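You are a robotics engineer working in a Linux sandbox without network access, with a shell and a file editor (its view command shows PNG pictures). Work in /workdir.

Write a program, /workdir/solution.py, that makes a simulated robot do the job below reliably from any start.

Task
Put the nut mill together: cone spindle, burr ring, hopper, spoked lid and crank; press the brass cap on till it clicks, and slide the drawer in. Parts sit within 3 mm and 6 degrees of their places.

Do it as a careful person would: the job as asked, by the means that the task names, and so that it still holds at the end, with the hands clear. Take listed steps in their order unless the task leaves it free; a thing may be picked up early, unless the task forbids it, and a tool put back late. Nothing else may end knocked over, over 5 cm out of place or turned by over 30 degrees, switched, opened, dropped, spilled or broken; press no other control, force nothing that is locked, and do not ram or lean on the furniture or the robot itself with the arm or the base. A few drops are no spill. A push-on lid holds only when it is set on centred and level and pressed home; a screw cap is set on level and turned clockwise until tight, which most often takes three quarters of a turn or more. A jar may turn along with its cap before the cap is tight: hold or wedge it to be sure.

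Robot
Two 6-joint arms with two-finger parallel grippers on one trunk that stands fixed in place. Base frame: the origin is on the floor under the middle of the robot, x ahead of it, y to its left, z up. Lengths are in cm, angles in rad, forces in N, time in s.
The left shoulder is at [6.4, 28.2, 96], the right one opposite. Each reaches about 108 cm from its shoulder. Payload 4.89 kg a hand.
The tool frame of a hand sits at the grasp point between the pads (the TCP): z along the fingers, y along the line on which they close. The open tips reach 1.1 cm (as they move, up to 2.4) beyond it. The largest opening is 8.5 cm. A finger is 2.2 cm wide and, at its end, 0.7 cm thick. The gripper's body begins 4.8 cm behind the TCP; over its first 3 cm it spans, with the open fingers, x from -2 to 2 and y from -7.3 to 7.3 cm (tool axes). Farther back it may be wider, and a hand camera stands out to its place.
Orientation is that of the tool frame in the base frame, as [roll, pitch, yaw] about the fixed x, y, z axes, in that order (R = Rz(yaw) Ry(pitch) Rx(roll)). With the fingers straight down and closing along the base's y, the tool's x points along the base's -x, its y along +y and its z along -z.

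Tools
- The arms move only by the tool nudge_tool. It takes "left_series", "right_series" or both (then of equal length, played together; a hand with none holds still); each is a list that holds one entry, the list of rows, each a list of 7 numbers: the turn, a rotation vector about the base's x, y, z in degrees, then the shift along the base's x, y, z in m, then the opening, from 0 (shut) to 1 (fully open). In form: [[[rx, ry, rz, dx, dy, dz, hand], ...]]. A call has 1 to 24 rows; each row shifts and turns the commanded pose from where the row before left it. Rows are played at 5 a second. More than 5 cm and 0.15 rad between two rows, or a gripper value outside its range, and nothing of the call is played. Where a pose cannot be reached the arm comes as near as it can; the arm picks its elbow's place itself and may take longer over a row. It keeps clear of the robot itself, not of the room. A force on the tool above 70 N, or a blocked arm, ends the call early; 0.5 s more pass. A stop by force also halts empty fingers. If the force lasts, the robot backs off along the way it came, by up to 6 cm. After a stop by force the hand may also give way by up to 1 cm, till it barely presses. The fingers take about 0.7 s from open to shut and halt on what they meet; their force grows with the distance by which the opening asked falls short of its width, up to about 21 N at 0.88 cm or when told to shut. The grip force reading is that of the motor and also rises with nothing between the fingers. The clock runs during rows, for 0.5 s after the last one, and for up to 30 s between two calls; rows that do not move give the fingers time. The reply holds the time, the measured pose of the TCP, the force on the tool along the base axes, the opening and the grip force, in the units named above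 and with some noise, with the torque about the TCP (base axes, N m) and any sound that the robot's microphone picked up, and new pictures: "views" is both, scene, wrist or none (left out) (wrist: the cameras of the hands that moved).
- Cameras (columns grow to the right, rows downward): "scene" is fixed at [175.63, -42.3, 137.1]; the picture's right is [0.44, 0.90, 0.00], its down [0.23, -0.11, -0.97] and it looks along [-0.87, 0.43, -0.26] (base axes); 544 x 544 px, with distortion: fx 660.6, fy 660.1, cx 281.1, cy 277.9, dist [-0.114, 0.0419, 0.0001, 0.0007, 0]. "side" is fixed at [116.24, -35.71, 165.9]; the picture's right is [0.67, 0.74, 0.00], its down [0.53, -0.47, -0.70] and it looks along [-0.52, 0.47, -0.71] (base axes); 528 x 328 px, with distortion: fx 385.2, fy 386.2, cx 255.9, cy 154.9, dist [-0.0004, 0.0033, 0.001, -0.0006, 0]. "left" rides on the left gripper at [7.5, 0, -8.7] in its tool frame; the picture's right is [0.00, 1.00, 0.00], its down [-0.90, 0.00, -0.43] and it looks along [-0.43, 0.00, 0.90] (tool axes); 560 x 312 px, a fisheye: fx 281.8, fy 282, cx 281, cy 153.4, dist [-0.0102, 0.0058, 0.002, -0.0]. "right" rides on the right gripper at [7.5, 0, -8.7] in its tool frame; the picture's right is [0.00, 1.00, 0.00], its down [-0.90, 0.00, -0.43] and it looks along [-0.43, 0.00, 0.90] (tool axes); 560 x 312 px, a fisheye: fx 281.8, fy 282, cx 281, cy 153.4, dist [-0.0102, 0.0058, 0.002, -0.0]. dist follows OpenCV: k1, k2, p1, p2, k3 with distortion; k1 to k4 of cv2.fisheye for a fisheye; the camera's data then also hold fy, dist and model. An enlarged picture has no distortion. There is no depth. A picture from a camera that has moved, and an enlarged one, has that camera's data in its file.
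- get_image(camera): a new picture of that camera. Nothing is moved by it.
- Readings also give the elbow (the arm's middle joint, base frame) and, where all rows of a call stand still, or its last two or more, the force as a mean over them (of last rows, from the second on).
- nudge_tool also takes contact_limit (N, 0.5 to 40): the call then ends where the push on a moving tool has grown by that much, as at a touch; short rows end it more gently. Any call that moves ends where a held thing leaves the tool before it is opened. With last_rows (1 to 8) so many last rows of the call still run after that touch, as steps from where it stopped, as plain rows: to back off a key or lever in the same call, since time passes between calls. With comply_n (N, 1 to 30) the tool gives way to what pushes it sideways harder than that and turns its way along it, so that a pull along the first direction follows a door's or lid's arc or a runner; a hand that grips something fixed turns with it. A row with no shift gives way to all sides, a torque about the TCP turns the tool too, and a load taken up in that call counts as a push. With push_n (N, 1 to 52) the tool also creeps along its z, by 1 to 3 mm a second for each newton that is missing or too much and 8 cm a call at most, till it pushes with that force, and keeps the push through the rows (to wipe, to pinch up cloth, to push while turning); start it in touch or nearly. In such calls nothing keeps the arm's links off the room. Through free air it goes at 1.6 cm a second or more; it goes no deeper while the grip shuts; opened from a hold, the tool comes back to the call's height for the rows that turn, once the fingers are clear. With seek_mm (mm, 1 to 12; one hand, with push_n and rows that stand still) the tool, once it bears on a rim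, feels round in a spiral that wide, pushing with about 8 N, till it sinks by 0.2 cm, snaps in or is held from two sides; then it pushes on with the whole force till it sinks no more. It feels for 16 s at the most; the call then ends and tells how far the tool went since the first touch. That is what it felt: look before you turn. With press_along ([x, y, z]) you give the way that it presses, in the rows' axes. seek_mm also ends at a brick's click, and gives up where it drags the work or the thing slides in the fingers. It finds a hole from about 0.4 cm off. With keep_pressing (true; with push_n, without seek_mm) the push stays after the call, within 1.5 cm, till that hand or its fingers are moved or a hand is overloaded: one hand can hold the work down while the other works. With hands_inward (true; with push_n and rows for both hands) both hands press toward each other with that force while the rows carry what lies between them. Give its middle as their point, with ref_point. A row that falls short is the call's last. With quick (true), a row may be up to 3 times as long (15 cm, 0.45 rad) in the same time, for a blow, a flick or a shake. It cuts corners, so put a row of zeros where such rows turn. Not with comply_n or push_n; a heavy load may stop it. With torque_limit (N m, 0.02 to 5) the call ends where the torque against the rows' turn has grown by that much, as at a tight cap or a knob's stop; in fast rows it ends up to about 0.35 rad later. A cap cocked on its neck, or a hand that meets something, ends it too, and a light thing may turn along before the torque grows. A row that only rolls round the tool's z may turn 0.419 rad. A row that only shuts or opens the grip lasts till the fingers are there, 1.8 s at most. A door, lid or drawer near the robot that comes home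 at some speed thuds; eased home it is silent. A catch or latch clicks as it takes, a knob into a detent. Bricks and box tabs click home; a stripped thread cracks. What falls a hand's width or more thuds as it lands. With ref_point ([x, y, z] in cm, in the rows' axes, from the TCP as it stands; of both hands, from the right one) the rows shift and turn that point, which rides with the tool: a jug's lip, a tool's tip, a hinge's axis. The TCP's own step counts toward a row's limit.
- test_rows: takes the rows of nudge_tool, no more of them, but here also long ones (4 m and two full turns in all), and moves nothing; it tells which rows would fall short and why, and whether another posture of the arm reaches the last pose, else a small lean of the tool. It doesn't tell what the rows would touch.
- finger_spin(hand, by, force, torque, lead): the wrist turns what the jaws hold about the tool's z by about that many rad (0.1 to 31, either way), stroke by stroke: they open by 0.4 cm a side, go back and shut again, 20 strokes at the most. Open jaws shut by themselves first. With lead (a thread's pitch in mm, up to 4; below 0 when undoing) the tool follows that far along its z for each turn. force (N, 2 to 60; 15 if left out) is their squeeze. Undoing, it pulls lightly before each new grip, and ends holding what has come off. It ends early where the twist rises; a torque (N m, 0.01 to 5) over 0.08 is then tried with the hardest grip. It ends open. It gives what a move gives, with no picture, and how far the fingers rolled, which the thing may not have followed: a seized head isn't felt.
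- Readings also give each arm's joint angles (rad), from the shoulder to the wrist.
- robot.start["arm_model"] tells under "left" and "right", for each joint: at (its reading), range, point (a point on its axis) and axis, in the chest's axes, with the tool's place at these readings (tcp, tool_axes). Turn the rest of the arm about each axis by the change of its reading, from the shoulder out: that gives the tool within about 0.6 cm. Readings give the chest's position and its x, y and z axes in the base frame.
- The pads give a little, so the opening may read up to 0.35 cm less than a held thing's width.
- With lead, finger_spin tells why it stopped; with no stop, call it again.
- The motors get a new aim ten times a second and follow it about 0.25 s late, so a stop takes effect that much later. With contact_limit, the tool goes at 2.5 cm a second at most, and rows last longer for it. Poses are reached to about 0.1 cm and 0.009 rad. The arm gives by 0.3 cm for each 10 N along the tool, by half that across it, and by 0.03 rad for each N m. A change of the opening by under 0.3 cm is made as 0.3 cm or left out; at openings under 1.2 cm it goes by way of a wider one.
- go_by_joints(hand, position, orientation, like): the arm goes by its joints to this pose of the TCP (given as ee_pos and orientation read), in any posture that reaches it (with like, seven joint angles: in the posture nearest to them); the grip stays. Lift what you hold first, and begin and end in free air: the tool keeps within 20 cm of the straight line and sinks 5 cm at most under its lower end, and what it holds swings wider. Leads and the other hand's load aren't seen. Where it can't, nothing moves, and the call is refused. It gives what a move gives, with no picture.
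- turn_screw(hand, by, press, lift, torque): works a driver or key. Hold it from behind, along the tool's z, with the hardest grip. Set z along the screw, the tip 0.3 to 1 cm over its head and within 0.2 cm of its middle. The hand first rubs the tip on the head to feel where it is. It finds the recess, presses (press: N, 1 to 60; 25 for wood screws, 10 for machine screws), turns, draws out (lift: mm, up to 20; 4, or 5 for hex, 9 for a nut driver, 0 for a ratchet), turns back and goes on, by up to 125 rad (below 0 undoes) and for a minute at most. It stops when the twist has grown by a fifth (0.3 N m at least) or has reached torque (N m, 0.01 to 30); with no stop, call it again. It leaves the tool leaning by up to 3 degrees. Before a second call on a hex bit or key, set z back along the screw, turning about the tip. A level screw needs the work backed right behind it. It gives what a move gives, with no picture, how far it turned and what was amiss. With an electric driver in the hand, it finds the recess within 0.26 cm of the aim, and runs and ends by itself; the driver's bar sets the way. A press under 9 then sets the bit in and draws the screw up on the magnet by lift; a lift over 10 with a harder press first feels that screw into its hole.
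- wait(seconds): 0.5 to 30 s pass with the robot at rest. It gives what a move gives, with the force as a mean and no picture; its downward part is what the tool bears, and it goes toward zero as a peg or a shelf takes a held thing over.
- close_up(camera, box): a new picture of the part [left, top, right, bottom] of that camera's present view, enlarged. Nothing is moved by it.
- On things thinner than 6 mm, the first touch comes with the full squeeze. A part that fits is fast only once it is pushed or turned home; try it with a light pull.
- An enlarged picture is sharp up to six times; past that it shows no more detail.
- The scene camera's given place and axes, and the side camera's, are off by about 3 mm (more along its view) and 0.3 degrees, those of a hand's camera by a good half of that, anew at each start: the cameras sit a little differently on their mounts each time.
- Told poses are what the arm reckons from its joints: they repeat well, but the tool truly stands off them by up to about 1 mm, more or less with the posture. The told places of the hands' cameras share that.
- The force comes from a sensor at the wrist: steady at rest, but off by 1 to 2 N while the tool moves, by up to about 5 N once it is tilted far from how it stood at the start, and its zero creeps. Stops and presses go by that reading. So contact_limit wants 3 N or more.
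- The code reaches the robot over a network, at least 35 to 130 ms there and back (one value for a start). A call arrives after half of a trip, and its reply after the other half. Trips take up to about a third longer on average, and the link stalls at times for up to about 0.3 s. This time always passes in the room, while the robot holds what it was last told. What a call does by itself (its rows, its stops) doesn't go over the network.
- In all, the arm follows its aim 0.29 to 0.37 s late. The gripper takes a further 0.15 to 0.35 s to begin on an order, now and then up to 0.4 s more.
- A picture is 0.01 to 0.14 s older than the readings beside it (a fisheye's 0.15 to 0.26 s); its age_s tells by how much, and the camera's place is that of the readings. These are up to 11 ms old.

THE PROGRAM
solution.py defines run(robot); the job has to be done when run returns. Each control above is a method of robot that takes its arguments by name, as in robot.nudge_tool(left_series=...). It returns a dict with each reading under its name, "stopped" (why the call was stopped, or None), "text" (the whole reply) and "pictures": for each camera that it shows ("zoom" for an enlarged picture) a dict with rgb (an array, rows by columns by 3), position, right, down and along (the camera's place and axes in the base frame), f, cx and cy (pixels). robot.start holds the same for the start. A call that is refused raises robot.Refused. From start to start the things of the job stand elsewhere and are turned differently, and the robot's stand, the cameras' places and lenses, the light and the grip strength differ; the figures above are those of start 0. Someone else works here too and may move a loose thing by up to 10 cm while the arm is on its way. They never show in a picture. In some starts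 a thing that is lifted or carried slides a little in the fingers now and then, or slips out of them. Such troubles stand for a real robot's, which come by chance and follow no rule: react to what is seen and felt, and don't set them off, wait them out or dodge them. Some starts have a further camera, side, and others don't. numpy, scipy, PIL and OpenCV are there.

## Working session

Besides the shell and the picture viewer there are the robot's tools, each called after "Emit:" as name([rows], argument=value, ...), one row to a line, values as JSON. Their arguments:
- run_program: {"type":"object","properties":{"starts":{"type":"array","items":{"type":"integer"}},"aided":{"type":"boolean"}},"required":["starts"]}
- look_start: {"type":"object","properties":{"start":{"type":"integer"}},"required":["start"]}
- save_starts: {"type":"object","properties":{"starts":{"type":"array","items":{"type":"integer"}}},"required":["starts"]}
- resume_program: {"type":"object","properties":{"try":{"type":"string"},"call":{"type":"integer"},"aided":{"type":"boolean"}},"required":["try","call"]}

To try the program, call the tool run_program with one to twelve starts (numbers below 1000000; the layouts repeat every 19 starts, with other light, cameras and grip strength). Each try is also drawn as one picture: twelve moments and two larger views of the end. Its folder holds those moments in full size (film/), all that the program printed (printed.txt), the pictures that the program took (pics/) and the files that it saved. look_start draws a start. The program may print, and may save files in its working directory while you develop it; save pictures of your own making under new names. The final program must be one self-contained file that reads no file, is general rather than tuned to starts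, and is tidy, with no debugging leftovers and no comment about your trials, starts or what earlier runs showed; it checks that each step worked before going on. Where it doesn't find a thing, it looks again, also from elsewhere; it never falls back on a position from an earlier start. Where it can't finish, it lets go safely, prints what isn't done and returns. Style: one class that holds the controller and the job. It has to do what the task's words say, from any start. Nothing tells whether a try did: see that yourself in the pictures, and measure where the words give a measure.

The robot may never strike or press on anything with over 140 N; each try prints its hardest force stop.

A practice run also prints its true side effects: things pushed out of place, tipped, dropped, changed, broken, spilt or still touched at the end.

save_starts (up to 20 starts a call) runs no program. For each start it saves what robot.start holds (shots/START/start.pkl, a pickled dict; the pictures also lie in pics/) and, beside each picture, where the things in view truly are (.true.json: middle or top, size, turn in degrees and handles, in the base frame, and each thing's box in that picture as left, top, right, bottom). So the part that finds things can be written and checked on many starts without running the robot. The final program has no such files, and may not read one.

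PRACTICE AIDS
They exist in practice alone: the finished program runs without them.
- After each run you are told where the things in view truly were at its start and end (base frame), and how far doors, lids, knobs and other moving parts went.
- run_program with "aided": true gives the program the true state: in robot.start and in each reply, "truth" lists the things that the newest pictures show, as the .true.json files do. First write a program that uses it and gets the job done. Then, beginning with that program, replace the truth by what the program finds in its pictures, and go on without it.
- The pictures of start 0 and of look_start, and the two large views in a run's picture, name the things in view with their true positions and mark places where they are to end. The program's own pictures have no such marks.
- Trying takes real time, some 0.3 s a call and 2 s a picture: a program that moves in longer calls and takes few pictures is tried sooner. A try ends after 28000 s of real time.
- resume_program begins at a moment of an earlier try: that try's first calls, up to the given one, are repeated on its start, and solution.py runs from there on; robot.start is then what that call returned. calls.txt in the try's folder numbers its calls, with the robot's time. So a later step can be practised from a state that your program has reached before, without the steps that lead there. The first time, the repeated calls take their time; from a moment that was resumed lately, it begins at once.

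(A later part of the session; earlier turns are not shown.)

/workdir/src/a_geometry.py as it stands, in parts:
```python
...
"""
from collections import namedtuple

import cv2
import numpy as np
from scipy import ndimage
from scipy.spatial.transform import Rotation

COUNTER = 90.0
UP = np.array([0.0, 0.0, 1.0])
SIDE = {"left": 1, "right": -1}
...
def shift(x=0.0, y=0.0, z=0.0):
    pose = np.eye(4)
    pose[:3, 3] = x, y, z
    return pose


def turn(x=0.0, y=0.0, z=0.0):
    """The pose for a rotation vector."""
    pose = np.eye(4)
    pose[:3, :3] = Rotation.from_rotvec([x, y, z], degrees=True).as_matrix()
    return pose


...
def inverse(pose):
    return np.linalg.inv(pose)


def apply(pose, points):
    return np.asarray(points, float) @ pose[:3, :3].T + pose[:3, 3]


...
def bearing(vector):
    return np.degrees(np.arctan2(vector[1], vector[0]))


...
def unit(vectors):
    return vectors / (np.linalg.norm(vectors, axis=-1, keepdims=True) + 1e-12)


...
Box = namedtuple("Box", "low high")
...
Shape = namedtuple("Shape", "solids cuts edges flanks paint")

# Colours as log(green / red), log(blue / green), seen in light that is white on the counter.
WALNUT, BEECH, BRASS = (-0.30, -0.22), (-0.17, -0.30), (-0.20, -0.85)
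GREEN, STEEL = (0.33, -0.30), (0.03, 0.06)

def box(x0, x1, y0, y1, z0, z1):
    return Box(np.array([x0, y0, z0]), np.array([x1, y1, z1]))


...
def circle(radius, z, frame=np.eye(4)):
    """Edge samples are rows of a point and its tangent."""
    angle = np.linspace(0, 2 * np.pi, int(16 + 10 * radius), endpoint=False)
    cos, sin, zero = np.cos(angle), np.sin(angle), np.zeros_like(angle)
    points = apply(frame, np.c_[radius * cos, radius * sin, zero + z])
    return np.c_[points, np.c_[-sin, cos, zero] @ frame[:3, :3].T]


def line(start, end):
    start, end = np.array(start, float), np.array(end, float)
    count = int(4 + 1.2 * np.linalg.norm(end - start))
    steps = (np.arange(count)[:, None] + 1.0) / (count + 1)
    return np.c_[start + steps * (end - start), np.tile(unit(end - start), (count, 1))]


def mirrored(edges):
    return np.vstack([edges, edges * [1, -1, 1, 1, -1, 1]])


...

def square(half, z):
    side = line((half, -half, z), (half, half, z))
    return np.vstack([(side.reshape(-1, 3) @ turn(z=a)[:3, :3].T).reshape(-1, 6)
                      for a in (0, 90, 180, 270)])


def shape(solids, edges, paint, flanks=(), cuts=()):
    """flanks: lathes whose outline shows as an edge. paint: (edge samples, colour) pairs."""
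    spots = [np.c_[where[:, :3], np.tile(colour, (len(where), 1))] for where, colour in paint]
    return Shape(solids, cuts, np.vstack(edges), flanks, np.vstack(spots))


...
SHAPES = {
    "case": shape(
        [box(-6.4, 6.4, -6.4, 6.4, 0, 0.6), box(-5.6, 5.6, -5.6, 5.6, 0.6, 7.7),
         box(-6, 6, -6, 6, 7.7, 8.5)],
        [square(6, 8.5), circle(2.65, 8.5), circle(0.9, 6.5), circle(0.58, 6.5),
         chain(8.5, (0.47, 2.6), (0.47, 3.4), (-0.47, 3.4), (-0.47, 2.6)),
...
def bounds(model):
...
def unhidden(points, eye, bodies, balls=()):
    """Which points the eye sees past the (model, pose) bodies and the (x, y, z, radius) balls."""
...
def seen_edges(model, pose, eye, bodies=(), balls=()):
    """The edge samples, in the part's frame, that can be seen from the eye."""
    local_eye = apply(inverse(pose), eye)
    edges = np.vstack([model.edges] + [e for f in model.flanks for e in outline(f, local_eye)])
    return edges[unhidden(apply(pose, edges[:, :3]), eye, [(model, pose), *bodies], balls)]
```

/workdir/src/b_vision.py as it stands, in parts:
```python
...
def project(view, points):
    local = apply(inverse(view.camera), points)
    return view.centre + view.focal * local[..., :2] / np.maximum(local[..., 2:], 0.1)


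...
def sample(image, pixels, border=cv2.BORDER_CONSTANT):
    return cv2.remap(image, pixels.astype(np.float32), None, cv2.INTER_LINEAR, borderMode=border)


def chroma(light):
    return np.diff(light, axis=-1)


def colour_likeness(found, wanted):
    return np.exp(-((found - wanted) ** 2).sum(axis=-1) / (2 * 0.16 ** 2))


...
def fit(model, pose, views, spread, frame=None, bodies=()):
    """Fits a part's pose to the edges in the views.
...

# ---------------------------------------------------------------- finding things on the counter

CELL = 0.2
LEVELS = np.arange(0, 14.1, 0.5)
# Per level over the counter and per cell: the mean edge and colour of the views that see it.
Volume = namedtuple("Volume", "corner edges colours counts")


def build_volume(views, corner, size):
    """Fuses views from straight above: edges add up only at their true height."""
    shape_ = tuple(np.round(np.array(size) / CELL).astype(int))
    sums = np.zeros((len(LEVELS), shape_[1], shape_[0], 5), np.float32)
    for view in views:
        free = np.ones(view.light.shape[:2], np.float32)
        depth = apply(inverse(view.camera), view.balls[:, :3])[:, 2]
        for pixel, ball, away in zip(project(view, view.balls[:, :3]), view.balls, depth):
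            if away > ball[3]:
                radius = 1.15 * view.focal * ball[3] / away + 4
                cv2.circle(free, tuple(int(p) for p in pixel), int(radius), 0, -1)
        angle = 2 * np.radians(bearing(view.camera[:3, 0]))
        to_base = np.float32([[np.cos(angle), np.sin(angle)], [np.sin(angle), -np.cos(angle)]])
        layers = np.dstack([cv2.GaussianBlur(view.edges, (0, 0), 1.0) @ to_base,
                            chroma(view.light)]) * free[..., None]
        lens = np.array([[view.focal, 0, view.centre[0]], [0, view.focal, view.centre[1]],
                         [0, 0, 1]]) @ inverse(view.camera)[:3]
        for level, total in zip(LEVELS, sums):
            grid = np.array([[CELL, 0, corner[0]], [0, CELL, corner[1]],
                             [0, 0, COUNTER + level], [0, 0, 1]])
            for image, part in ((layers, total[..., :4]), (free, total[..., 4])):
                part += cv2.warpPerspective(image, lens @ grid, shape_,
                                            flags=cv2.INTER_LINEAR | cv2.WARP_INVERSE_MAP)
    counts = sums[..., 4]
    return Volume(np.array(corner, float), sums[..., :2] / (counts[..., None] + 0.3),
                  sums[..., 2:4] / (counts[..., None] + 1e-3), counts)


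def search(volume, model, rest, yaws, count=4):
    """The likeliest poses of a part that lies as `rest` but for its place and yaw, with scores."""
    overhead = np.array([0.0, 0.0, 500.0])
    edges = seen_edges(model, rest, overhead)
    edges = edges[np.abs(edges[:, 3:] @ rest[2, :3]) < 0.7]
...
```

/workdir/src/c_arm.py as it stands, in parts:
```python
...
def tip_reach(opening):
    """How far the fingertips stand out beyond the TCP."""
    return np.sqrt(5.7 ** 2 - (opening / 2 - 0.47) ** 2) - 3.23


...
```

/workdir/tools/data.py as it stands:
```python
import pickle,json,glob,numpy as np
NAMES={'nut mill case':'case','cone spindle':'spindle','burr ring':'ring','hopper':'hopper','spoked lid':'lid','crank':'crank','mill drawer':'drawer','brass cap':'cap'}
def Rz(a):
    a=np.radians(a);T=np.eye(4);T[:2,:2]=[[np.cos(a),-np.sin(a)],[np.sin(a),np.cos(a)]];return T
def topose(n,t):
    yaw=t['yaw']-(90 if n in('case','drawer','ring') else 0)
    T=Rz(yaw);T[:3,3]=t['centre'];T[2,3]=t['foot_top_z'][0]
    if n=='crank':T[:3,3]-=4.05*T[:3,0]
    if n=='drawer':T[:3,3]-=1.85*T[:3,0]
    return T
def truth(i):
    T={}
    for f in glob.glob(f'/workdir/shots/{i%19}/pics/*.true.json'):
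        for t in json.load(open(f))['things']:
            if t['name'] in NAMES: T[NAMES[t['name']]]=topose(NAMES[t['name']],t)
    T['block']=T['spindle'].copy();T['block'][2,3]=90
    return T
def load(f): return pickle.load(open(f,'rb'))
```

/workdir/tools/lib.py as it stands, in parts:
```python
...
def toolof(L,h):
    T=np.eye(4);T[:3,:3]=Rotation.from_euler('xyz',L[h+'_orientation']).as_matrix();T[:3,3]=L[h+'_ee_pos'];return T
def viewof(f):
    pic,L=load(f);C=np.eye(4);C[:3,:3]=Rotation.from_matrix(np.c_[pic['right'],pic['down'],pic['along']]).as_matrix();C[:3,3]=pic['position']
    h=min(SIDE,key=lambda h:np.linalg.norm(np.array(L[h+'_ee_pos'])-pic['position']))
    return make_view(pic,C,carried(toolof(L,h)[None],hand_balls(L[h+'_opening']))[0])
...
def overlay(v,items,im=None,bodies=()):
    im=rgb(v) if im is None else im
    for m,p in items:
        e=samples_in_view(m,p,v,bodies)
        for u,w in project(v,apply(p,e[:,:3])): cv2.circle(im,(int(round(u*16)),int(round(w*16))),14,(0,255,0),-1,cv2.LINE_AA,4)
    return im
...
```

View /tmp/a.png

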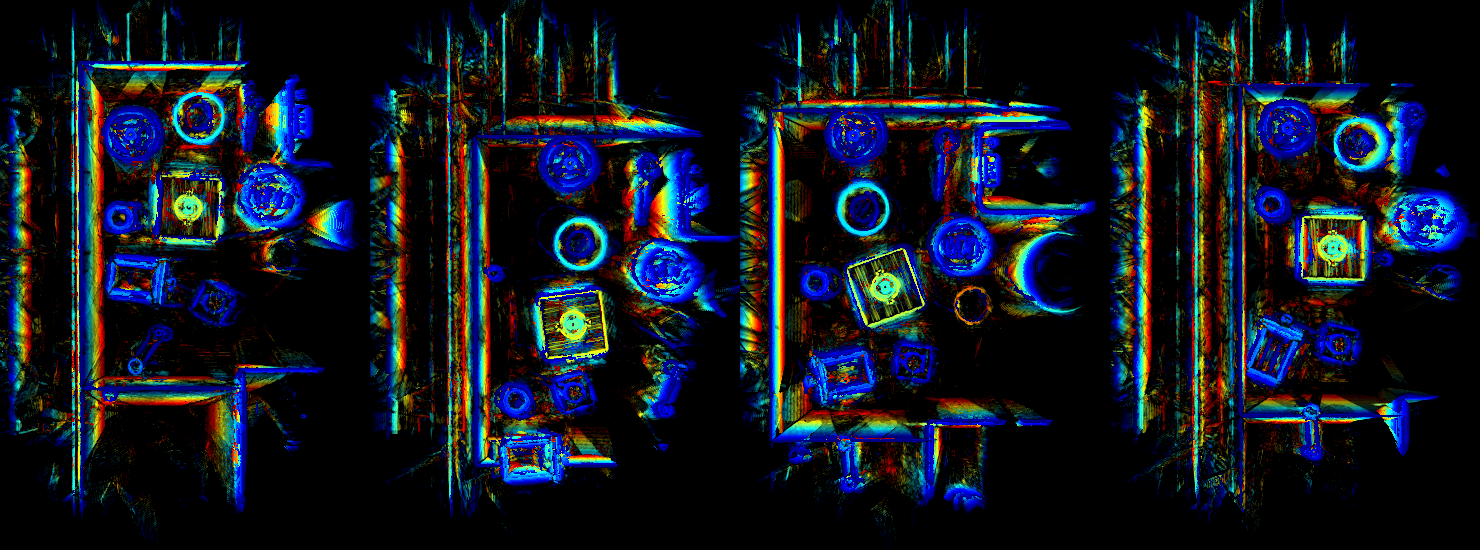

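```bash
cd /workdir; python3 - <<'E'
s=open('src/b_vision.py').read()
i=s.index('# ---------------------------------------------------------------- finding things')
s=s[:i]+'''# ---------------------------------------------------------------- finding things on the counter

CELL = 0.2
AREA = Box(np.array([36.0, -48.0]), np.array([114.0, 66.0]))
CELLS = tuple(np.round((AREA.high - AREA.low) / CELL).astype(int))
Layer = namedtuple("Layer", "edges colours counts")


def flatten(view, bodies):
    """A view from above, ready to be fused: its edges with their angles in the base frame, its
    colours, and where neither the hand nor one of the bodies is in the way."""
    free = np.ones(view.light.shape[:2], np.float32)
    depths = apply(inverse(view.camera), view.balls[:, :3])[:, 2]
    for pixel, radius, depth in zip(project(view, view.balls[:, :3]), view.balls[:, 3], depths):
        if depth > radius:
            cv2.circle(free, pixel.astype(int), int(1.15 * view.focal * radius / depth + 4), 0, -1)
    for model, pose in bodies:
        corners = np.stack(np.meshgrid(*zip(*bounds(model))), axis=-1).reshape(-1, 3)
        hull = cv2.convexHull(project(view, apply(pose, corners)).astype(np.int32))
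        cv2.fillConvexPoly(free, hull, 0)
    angle = 2 * np.radians(bearing(view.camera[:3, 0]))
    to_base = np.float32([[np.cos(angle), np.sin(angle)], [np.sin(angle), -np.cos(angle)]])
    edges = cv2.GaussianBlur(view.edges, (0, 0), 1.0) @ to_base
    return view, np.dstack([edges, chroma(view.light)]) * free[..., None], free


def fuser(flat_views):
    """Gives a function that lays the views over each other at a height above the counter.
    Edges add up only at their true height."""
    @lru_cache(maxsize=None)
    def layer(height):
        sums, counts = np.zeros((*CELLS[::-1], 4), np.float32), np.zeros(CELLS[::-1], np.float32)
        grid = np.array([[CELL, 0, AREA.low[0]], [0, CELL, AREA.low[1]],
                         [0, 0, COUNTER + height], [0, 0, 1]])
        for view, image, free in flat_views:
            lens = np.c_[view.focal * np.eye(3)[:, :2], [*view.centre, 1]]
            warp = lens @ inverse(view.camera)[:3] @ grid
            for source, total in ((image, sums), (free, counts)):
                total += cv2.warpPerspective(source, warp, CELLS,
                                             flags=cv2.INTER_LINEAR | cv2.WARP_INVERSE_MAP)
        return Layer(sums[..., :2] / (counts[..., None] + 0.3),
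                     sums[..., 2:] / (counts[..., None] + 1e-3), counts)
    return layer


def search(layer, model, rest, yaws, count=5):
    """The likeliest poses of a part that lies as `rest` but for its place and yaw, with scores."""
    overhead = 500 * UP
    edges = seen_edges(model, rest, overhead)
    edges = edges[np.abs(edges[:, 3:] @ rest[2, :3]) < 0.7]
    paint = model.paint[unhidden(apply(rest, model.paint[:, :3]), overhead, [(model, rest)])]
    edges, paint = edges[::1 + len(edges) // 110], paint[::1 + len(paint) // 24]
    (columns, rows), pad = CELLS, 75

    @lru_cache(maxsize=None)
    def edge_map(height, way):
        doubled = -np.float32([np.cos(way * np.pi / 6), np.sin(way * np.pi / 6)])
        return np.pad(layer(height).edges @ doubled, pad)

    @lru_cache(maxsize=None)
    def colour_map(height, wanted):
        return np.pad(colour_likeness(layer(height).colours, np.float32(wanted)), pad)

    def response(kind, point, key):
        j, i = pad + np.round(point[:2] / CELL).astype(int)
        return kind(round(2 * point[2]) / 2, key)[i:i + rows, j:j + columns]

    best, best_yaw = np.full((rows, columns), -1.0), np.zeros((rows, columns))
    for yaw in yaws:
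        pose = turn(z=yaw) @ rest
        form, colour = np.zeros((2, rows, columns), np.float32)
        for point, tangent in zip(apply(pose, edges[:, :3]), edges[:, 3:] @ pose[:3, :3].T):
            form += response(edge_map, point, round(bearing(tangent) / 15) % 12)
        for point, wanted in zip(apply(pose, paint[:, :3]), paint[:, 3:]):
            colour += response(colour_map, point, tuple(wanted))
        score = form / len(edges) * (0.2 + 0.8 * colour / len(paint))
        best_yaw[score > best] = yaw
        best = np.maximum(best, score)
    found = []
    for _ in range(count):
        i, j = np.unravel_index(best.argmax(), best.shape)
        place = AREA.low + CELL * np.array([j, i])
        found.append((best[i, j], shift(*place, COUNTER) @ turn(z=best_yaw[i, j]) @ rest))
        cv2.circle(best, (int(j), int(i)), int(2.5 / CELL), -1, -1)
    return found


def raised_points(flat_views, layer):
    """Points of whatever stands on the counter: edges on whose height several views agree."""
    heights = np.r_[-90, -60, -40, -25, -15, -8, -3, np.arange(0, 13, 0.5)]
    voxels = []
    for view, image, _ in flat_views:
        v, u = 2 * np.array(np.nonzero(np.linalg.norm(image[::2, ::2, :2], axis=2) > 0.3))
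        if not 0 < len(u) < 32000:
            continue
        own = image[v, u, :2]
        rays = np.c_[(np.c_[u, v] - view.centre) / view.focal, u * 0 + 1] @ view.camera[:3, :3].T
        eye, scores, points = view.camera[:3, 3], [], []
        for height in heights:
            points.append(eye + rays * ((COUNTER + height - eye[2]) / rays[:, 2:]))
            cells = ((points[-1][:, :2] - AREA.low) / CELL)[None]
            count = sample(layer(height).counts, cells)[0]
            others = sample(layer(height).edges, cells)[0] * (count[:, None] + 0.3) - own
            scores.append((others * unit(own)).sum(axis=1) / (count + 0.5) * (count > 1.5))
        scores = np.array(scores)
        level = (scores - 0.006 * np.maximum(heights, 0)[:, None]).argmax(axis=0)
        pick = level, np.arange(len(u))
        apart = np.abs(heights[:, None] - heights[level]) > 2
        sure = (heights[level] >= 1) & (scores[pick] > 0.2)
        sure &= scores[pick] > 1.35 * (scores * apart).max(axis=0)
        voxels.append(np.unique(np.round(np.array(points)[pick][sure] / 0.5), axis=0) * 0.5)
    voxels, votes = np.unique(np.vstack(voxels), axis=0, return_counts=True)
    voxels = voxels[votes >= 3]
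    neighbours = cKDTree(voxels).query_ball_point(voxels, 1.2, return_length=True)
    return voxels[neighbours >= 4]


'''
open('src/b_vision.py','w').write(s)
s=open('src/a_geometry.py').read()
s=s.replace('from collections import namedtuple\n','from collections import namedtuple\nfrom functools import lru_cache\n').replace('from scipy import ndimage\n','from scipy.spatial import cKDTree\n')
s=s.replace('''WALNUT, BEECH, BRASS = (-0.30, -0.22), (-0.17, -0.30), (-0.20, -0.85)
GREEN, STEEL = (0.33, -0.30), (0.03, 0.06)''','''WALNUT, BEECH, BRASS = (-0.29, -0.23), (-0.19, -0.29), (-0.23, -0.68)
GREEN, STEEL = (0.13, -0.26), (-0.04, -0.06)''').replace(', seen in light that is white on the counter','')
s=s.replace('''def square(half''','''def pads(opening, tip):
    """The fingers' pale side faces, as the hand's camera sees them."""
    w = opening / 2
    corners = (tip - 0.5, w + 0.11), (tip - 3.75, w + 0.11), (tip - 3.75, w + 0.73), (tip - 0.5, w + 0.73)
    edges = [line((1.1, a[1], a[0]), (1.1, b[1], b[0])) for a, b in zip(corners, corners[1:])]
    edges.append(line((0.98, w + 0.11, tip - 0.12), (0.98, w + 0.73, tip - 0.12)))
    return Shape([box(-1, 1, w, w + 0.7, tip - 3.7, tip - 0.2)], (), mirrored(np.vstack(edges)), (), None)


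def square(half''')
open('src/a_geometry.py','w').write(s)
E
cat >> tools/lib.py <<'E'
YAWS=dict(case=range(0,180,5),block=range(0,90,6),ring=range(0,180,15),hopper=[0],lid=[0],crank=range(0,360,4),cap=[0],drawer=range(0,360,4))
E
cat > /tmp/m.py <<'E'
exec(open('/workdir/tools/lib.py').read())
out=[];fs=[]
for s in (8,3,10,6):
    t=time.time();V=[viewof(f) for f in sorted(glob.glob(f'runs/007_start{s}/s*.pkl'))];T=truth(s)
    F=[flatten(v,[(SHAPES['case'],T['case'])]) for v in V];lay=fuser(F)
    P=raised_points(F,lay);print('raised',len(P),time.time()-t)
    for n in ('cap','ring','hopper'):
        r=search(lay,SHAPES[n],np.eye(4),YAWS[n],3);print(s,n,np.array([a for a,b in r]),r[0][1][:2,3]-T[n][:2,3])
    im=np.zeros((*CELLS[::-1],3),np.uint8);cm=cv2.applyColorMap(np.arange(256,dtype=np.uint8)[None],cv2.COLORMAP_JET)[0]
    for p in P[P[:,2].argsort()]: cv2.circle(im,((p[:2]-AREA.low)/CELL).astype(int),2,cm[int((p[2]-90)*16+30)].tolist(),-1)
    out.append(im)
    for h in SIDE:
        f=f'runs/007_start{s}/f_{h}_5.pkl';v=viewof(f)._replace(balls=np.zeros((0,4)));L=load(f)[1];tool=toolof(L,h);m=pads(L[h+'_opening'],tip_reach(L[h+'_opening']))
        r=fit(m,tool,[v],[.15,.15,.15,0,0,0]);print(h,(inverse(tool)@r.pose)[:3,3],r.support)
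        fs.append(overlay(v,[(m,r.pose)])[80:280,90:200+280])
cv2.imwrite('/tmp/a.png',np.vstack([np.hstack(out),np.hstack(fs[:4]),np.hstack(fs[4:])]))
E
python3 /tmp/m.py
```

```text
raised 4139 14.628120183944702
8 cap [0.38 0.08 0.06] [ 0.3 -0.4]
8 ring [0.41 0.24 0.22] [ 0.2 -0.3]
8 hopper [0.55 0.23 0.12] [-0.2  0.2]
left [ 0.25 -0.06  0.27] 0.7272727272727273
right [-0.09 -0.27  0.32] 0.7954545454545454
raised 3252 15.321049213409424
3 cap [0.46 0.1  0.08] [0.  0.1]
3 ring [0.41 0.24 0.18] [ 0.1 -0.1]
3 hopper [0.53 0.34 0.13] [-0.2  0.1]
left [ 0.12 -0.23 -0.15] 0.8409090909090909
right [-0.09 -0.12  0.28] 0.7045454545454546
raised 4619 9.154911279678345
10 cap [0.3  0.1  0.09] [0.  0.1]
10 ring [0.43 0.26 0.22] [-0.1  0.1]
10 hopper [0.59 0.2  0.11] [-0.1  0. ]
left [-0.22 -0.03  0.24] 0.8181818181818182
right [-0.05 -0.06  0.15] 0.7727272727272727
raised 3393 10.512757062911987
6 cap [0.36 0.09 0.07] [-0.2 -0.1]
6 ring [0.4  0.23 0.19] [-0.1 -0.2]
6 hopper [0.53 0.24 0.16] [-0.3 -0.2]
left [ 0.03 -0.02 -0.1 ] 0.8409090909090909
right [-0.3   0.16  0.24] 0.7272727272727273
```

View /tmp/a.png

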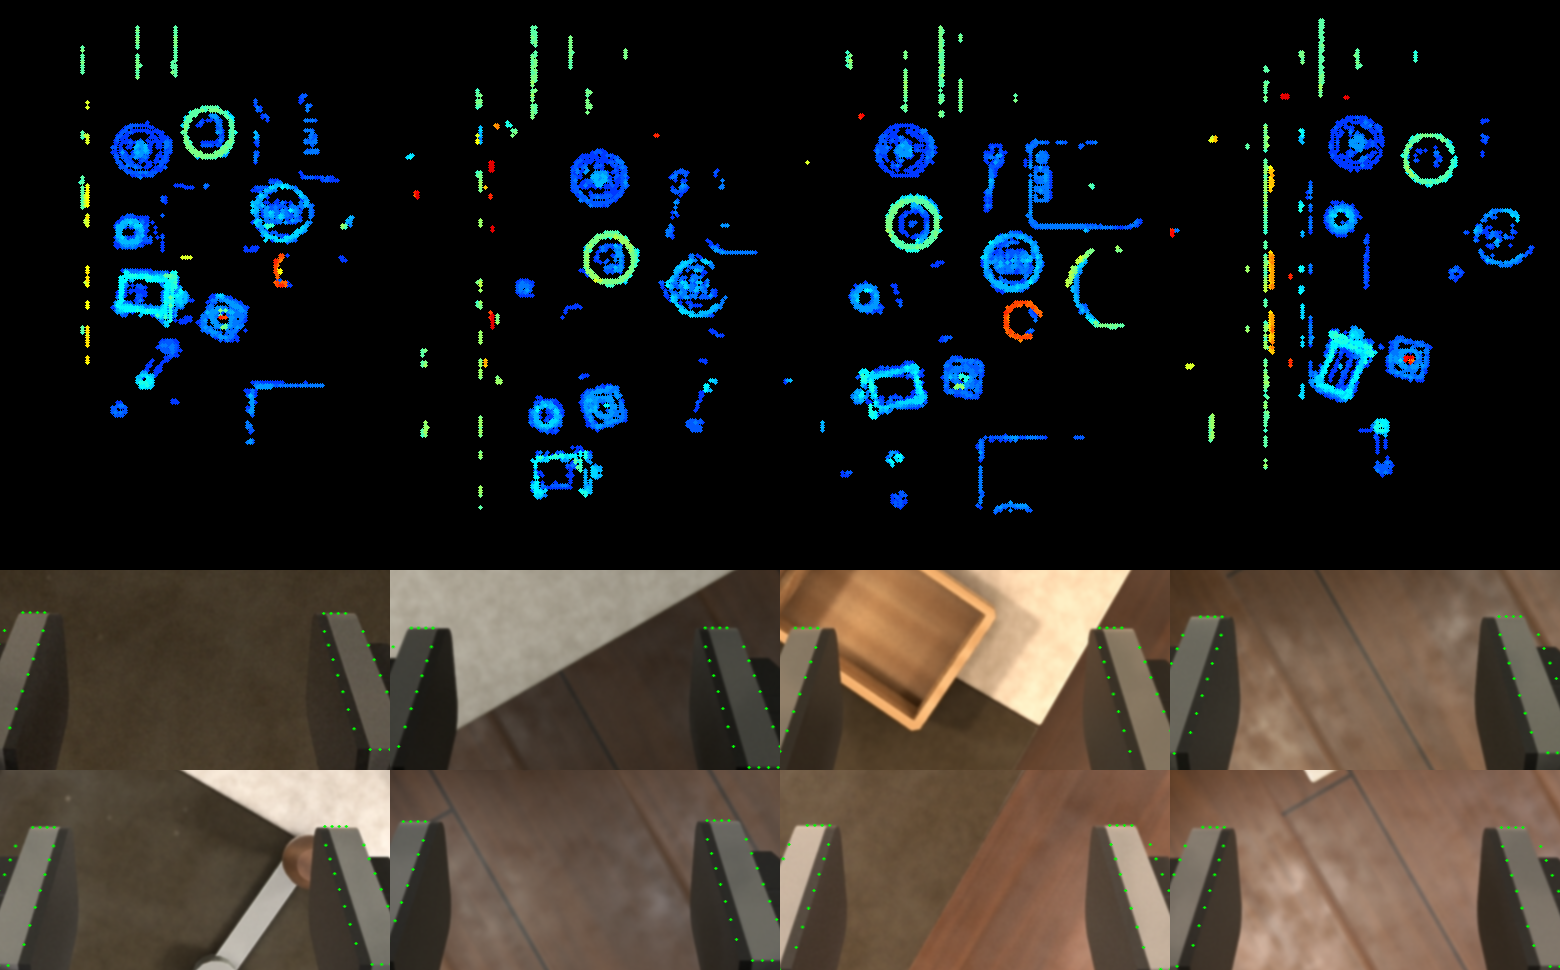

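```bash
cd /workdir && ls -R src tools dev && cat src/a_geometry.py
```

```text
dev:
base.py
e1.py
e2.py
e3.py
e4.py

src:
a_geometry.py
b_vision.py
c_arm.py

tools:
data.py
lib.py
meas.py
mont.py
summ.py
tile.py
"""Puts the nut mill together. Lengths are in cm, angles in degrees, forces in N.

The hand cameras find every part by matching a model of its edges. A part is measured again in
the fingers, next to its seat and by the same camera, so that the camera's own errors cancel.
"""
from collections import namedtuple
from functools import lru_cache

import cv2
import numpy as np
from scipy.spatial import cKDTree
from scipy.spatial.transform import Rotation

COUNTER = 90.0
UP = np.array([0.0, 0.0, 1.0])
SIDE = {"left": 1, "right": -1}


# ---------------------------------------------------------------- poses (4 x 4 matrices)

def shift(x=0.0, y=0.0, z=0.0):
    pose = np.eye(4)
    pose[:3, 3] = x, y, z
    return pose


def turn(x=0.0, y=0.0, z=0.0):
    """The pose for a rotation vector."""
    pose = np.eye(4)
    pose[:3, :3] = Rotation.from_rotvec([x, y, z], degrees=True).as_matrix()
    return pose


def turn_between(start, end):
    return Rotation.from_matrix(end[:3, :3] @ start[:3, :3].T).as_rotvec(degrees=True)


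def inverse(pose):
    return np.linalg.inv(pose)


def apply(pose, points):
    return np.asarray(points, float) @ pose[:3, :3].T + pose[:3, 3]


def wrap(angle, period=360.0):
    return (angle + period / 2) % period - period / 2


def bearing(vector):
    return np.degrees(np.arctan2(vector[1], vector[0]))


def lean(pose):
    return np.degrees(np.arccos(np.clip(pose[2, 2], -1, 1)))


def unit(vectors):
    return vectors / (np.linalg.norm(vectors, axis=-1, keepdims=True) + 1e-12)


# ---------------------------------------------------------------- models of the parts

Box = namedtuple("Box", "low high")
Lathe = namedtuple("Lathe", "profile frame")
Shape = namedtuple("Shape", "solids cuts edges flanks paint")

# Colours as log(green / red), log(blue / green).
WALNUT, BEECH, BRASS = (-0.29, -0.23), (-0.19, -0.29), (-0.23, -0.68)
GREEN, STEEL = (0.13, -0.26), (-0.04, -0.06)


def box(x0, x1, y0, y1, z0, z1):
    return Box(np.array([x0, y0, z0]), np.array([x1, y1, z1]))


def lathe(*profile, frame=np.eye(4)):
    """A body of revolution about the frame's z, from its outline of (radius, height) pairs."""
    return Lathe(np.array(profile, float), frame)


def rod(radius, z0, z1, frame=np.eye(4)):
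    return lathe((0, z0), (radius, z0), (radius, z1), (0, z1), frame=frame)


def circle(radius, z, frame=np.eye(4)):
    """Edge samples are rows of a point and its tangent."""
    angle = np.linspace(0, 2 * np.pi, int(16 + 10 * radius), endpoint=False)
    cos, sin, zero = np.cos(angle), np.sin(angle), np.zeros_like(angle)
    points = apply(frame, np.c_[radius * cos, radius * sin, zero + z])
    return np.c_[points, np.c_[-sin, cos, zero] @ frame[:3, :3].T]


def line(start, end):
    start, end = np.array(start, float), np.array(end, float)
    count = int(4 + 1.2 * np.linalg.norm(end - start))
    steps = (np.arange(count)[:, None] + 1.0) / (count + 1)
    return np.c_[start + steps * (end - start), np.tile(unit(end - start), (count, 1))]


def mirrored(edges):
    return np.vstack([edges, edges * [1, -1, 1, 1, -1, 1]])


def chain(z, *corners):
    """Level edges through the corners, and their mirror image in y."""
    return mirrored(np.vstack([line((*a, z), (*b, z)) for a, b in zip(corners, corners[1:])]))


def pads(opening, tip):
    """The fingers' pale side faces, as the hand's camera sees them."""
    w = opening / 2
    corners = (tip - 0.5, w + 0.11), (tip - 3.75, w + 0.11), (tip - 3.75, w + 0.73), (tip - 0.5, w + 0.73)
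    edges = [line((1.1, a[1], a[0]), (1.1, b[1], b[0])) for a, b in zip(corners, corners[1:])]
    edges.append(line((0.98, w + 0.11, tip - 0.12), (0.98, w + 0.73, tip - 0.12)))
    return Shape([box(-1, 1, w, w + 0.7, tip - 3.7, tip - 0.2)], (), mirrored(np.vstack(edges)), (), None)


def square(half, z):
    side = line((half, -half, z), (half, half, z))
    return np.vstack([(side.reshape(-1, 3) @ turn(z=a)[:3, :3].T).reshape(-1, 6)
                      for a in (0, 90, 180, 270)])


def shape(solids, edges, paint, flanks=(), cuts=()):
    """flanks: lathes whose outline shows as an edge. paint: (edge samples, colour) pairs."""
    spots = [np.c_[where[:, :3], np.tile(colour, (len(where), 1))] for where, colour in paint]
    return Shape(solids, cuts, np.vstack(edges), flanks, np.vstack(spots))


CRANK_KNOB = shift(x=8.0)
DRAWER_KNOB = shift(5.6, 0, 2.4) @ turn(y=90)

# Each origin is under the part's axis or middle. The case's slot and the drawer's knob face +x.
SHAPES = {
    "case": shape(
        [box(-6.4, 6.4, -6.4, 6.4, 0, 0.6), box(-5.6, 5.6, -5.6, 5.6, 0.6, 7.7),
         box(-6, 6, -6, 6, 7.7, 8.5)],
        [square(6, 8.5), circle(2.65, 8.5), circle(0.9, 6.5), circle(0.58, 6.5),
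         chain(8.5, (0.47, 2.6), (0.47, 3.4), (-0.47, 3.4), (-0.47, 2.6)),
         mirrored(line((-6, 6.4, 0), (6, 6.4, 0)))],
        [(square(4.5, 8.5), WALNUT), (circle(0.75, 6.5), BRASS),
         (line((5.6, -2.8, 6.1), (5.6, 2.8, 6.1)), BRASS),
         (line((-5.6, -2.8, 6.1), (-5.6, 2.8, 6.1)), WALNUT)],
        cuts=[rod(2.65, 7.35, 9), rod(1.95, 6.5, 9), box(-0.47, 0.47, -3.4, 3.4, 7.35, 9),
              box(-4.75, 7, -3.8, 3.8, 0.6, 4.85), box(4.75, 7, -7, 7, 0.6, 4.85)]),
    "block": shape(
        [box(-3.2, 3.2, -3.2, 3.2, 0, 1.6)], [square(3.2, 1.6)], [(square(2.6, 1.6), BEECH)]),
    "spindle": shape(
        [rod(0.39, 0, 1.1), lathe((0, 1.1), (1.75, 1.1), (1.75, 1.7), (0.7, 4.3), (0, 4.3)),
         rod(0.6, 4.3, 11), box(-0.4, 0.4, -0.4, 0.4, 11, 12.4), rod(0.33, 12.4, 13.2)],
        [circle(1.75, 1.7), circle(0.6, 11), square(0.4, 12.4), circle(0.25, 13.2)],
        [(circle(1.25, 3), STEEL)],
        flanks=[lathe((1.75, 1.7), (0.7, 4.3)), lathe((0.6, 4.3), (0.6, 11)),
                lathe((0.33, 12.4), (0.33, 13.1))]),
    "ring": shape(
        [lathe((1.8, 0), (2.57, 0), (2.57, 2.4), (2.1, 2.4), (1.5, 0.9)),
         box(-0.37, 0.37, 2, 3.3, 0, 1.05), box(-0.37, 0.37, -3.3, -2, 0, 1.05)],
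        [circle(2.57, 2.33), circle(2.1, 2.4), circle(2.57, 0.05),
         chain(1.05, (0.37, 2.55), (0.37, 3.3), (-0.37, 3.3), (-0.37, 2.55))],
        [(circle(2.3, 2.4), STEEL)],
        flanks=[lathe((2.57, 0), (2.57, 2.3))]),
    "hopper": shape(
        [lathe((2.65, 0), (3.03, 0), (3.03, 1.15), (4.95, 4.3), (4.95, 5.5), (4.62, 5.5),
               (4.62, 4.4), (2.65, 1.25))],
        [circle(4.95, 5.5), circle(4.66, 5.5), circle(2.65, 1.25), circle(2.65, 0.15),
         circle(4.95, 4.3), circle(3.03, 0)],
        [(circle(3.7, 3), GREEN), (circle(4.8, 5.5), GREEN)],
        flanks=[lathe((3.03, 1.15), (4.95, 4.3))]),
    "lid": shape(
        [lathe((3.8, 0), (4.35, 0), (4.52, 0.3), (4.52, 0.75), (5, 0.75), (5, 1.1), (3.8, 1.1)),
         lathe((0.65, 0), (1.3, 0), (1.3, 2.6), (0.65, 2.6))],
        [circle(5, 1.1), circle(3.8, 1.1), circle(3.8, 0), circle(1.3, 2.6), circle(0.65, 2.4)],
        [(circle(4.4, 1.1), STEEL)],
        flanks=[lathe((1.3, 1.1), (1.3, 2.6))]),
    "crank": shape(
        [rod(1.2, 0, 1.4), box(0, 8.8, -0.8, 0.8, 0, 0.4),
         lathe((0, 0.4), (0.7, 0.4), (1.3, 2), (1.3, 3), (0.7, 4), (0, 4), frame=CRANK_KNOB)],
        [circle(1.2, 1.4), square(0.44, 1.4), chain(0.4, (1, 0.8), (7, 0.8)),
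         circle(1.3, 2.6, CRANK_KNOB)],
        [(circle(0.6, 4, CRANK_KNOB), WALNUT), (line((1.5, 0, 0.4), (6, 0, 0.4)), STEEL)],
        flanks=[lathe((1.2, 0), (1.2, 1.4))],
        cuts=[box(-0.44, 0.44, -0.44, 0.44, -1, 2)]),
    "cap": shape(
        [lathe((0.35, 0), (1.05, 0), (1.05, 1.42), (0.64, 1.8), (0, 1.8), (0, 1), (0.35, 1))],
        [circle(1.05, 1.42), circle(0.64, 1.8), circle(1.05, 0)],
        [(circle(0.85, 1.6), BRASS)],
        flanks=[lathe((1.05, 0), (1.05, 1.42))]),
    "drawer": shape(
        [box(-4.65, 4.7, -3.65, 3.65, 0, 4), box(4.7, 5.6, -4.6, 4.6, 0, 4.4),
         rod(0.45, 0, 0.6, DRAWER_KNOB), rod(1, 0.6, 2.4, DRAWER_KNOB)],
        [chain(4, (-4.65, 0), (-4.65, 3.65), (4.7, 3.65)),
         chain(4, (-4.15, 0), (-4.15, 3.15), (4.2, 3.15), (4.2, 0)),
         chain(4.4, (4.7, 0), (4.7, 4.6), (5.6, 4.6), (5.6, 0)),
         chain(0, (-4.65, 0), (-4.65, 3.65), (4.7, 3.65)), chain(0, (5.6, 0), (5.6, 4.6))],
        [(chain(4, (-4.4, 0), (-4.4, 3.4), (4.4, 3.4)), BEECH),
         (line((5.15, -4, 4.4), (5.15, 4, 4.4)), WALNUT),
         (line((6.5, 0, 3.4), (7.6, 0, 3.4)), BRASS)],
        flanks=[lathe((1, 0.8), (1, 2), frame=DRAWER_KNOB)],
        cuts=[box(-4.15, 4.2, -3.15, 3.15, 0.4, 5)]),
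}


def solid_distance(solid, points):
    """Signed distance from a box or a lathe, below zero inside."""
    if isinstance(solid, Box):
        over = np.maximum(solid.low - points, points - solid.high)
        return np.linalg.norm(np.maximum(over, 0), axis=1) + np.minimum(over.max(axis=1), 0)
    local = apply(inverse(solid.frame), points)
    r, z = np.hypot(local[:, 0], local[:, 1]), local[:, 2]
    nearest, inside = np.full(len(r), np.inf), np.zeros(len(r), bool)
    for (r0, z0), (r1, z1) in zip(solid.profile, np.roll(solid.profile, -1, axis=0)):
        if r0 or r1:
            dr, dz = r1 - r0, z1 - z0
            t = np.clip(((r - r0) * dr + (z - z0) * dz) / (dr * dr + dz * dz), 0, 1)
            nearest = np.minimum(nearest, np.hypot(r - r0 - t * dr, z - z0 - t * dz))
            if dz:
                inside ^= ((z0 > z) != (z1 > z)) & (r < r0 + (z - z0) * dr / dz)
    return np.where(inside, -nearest, nearest)


def bounds(model):
    corners = []
    for solid in model.solids:
        if isinstance(solid, Box):
            corners += [solid.low, solid.high]
        else:
            r, (z0, z1) = solid.profile[:, 0].max(), np.sort(solid.profile[:, 1])[[0, -1]]
            corners += list(apply(solid.frame, [(-r, -r, z0), (r, r, z1)]))
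    return Box(np.min(corners, axis=0), np.max(corners, axis=0))


def distance(model, pose, points, within=0.0):
    """Signed distance from a part; farther off than `within`, that from the box around it."""
    local = apply(inverse(pose), np.reshape(points, (-1, 3)))
    result = solid_distance(bounds(model), local)
    near = result <= within
    if near.any():
        exact = np.min([solid_distance(solid, local[near]) for solid in model.solids], axis=0)
        for cut in model.cuts:
            exact = np.maximum(exact, -solid_distance(cut, local[near]))
        result[near] = exact
    return result.reshape(np.shape(points)[:-1])


def outline(flank, eye):
    """The two lines along which a cone or cylinder turns away from the eye."""
    x, y, z = apply(inverse(flank.frame), eye)
    (r0, z0), (r1, z1) = flank.profile
    cos = (r0 + (r1 - r0) * (z - z0) / (z1 - z0)) / (np.hypot(x, y) + 1e-9)
    lines = []
    if abs(cos) < 0.6:
        for angle in np.arctan2(y, x) + np.arccos(cos) * np.array([1, -1]):
            ends = [(r * np.cos(angle), r * np.sin(angle), h) for r, h in flank.profile]
            lines.append(line(*apply(flank.frame, ends)))
    return lines


def unhidden(points, eye, bodies, balls=()):
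    """Which points the eye sees past the (model, pose) bodies and the (x, y, z, radius) balls."""
    rays = unit(eye - points)
    steps = np.r_[0.12, 0.2, np.arange(0.3, 20, 0.2)]
    probes = points[:, None] + rays[:, None] * steps[:, None]
    beyond = steps > np.linalg.norm(eye - points, axis=1)[:, None]
    seen = np.ones(len(points), bool)
    for model, pose in bodies:
        seen[seen] = ((distance(model, pose, probes[seen]) > -0.02) | beyond[seen]).all(axis=1)
    if len(balls):
        to_ball = balls[None, :, :3] - points[:, None]
        along = np.maximum((to_ball * rays[:, None]).sum(axis=2), 0)
        miss = np.linalg.norm(to_ball - along[..., None] * rays[:, None], axis=2)
        seen &= (miss > balls[:, 3]).all(axis=1)
    return seen


def seen_edges(model, pose, eye, bodies=(), balls=()):
    """The edge samples, in the part's frame, that can be seen from the eye."""
    local_eye = apply(inverse(pose), eye)
    edges = np.vstack([model.edges] + [e for f in model.flanks for e in outline(f, local_eye)])
    return edges[unhidden(apply(pose, edges[:, :3]), eye, [(model, pose), *bodies], balls)]
```

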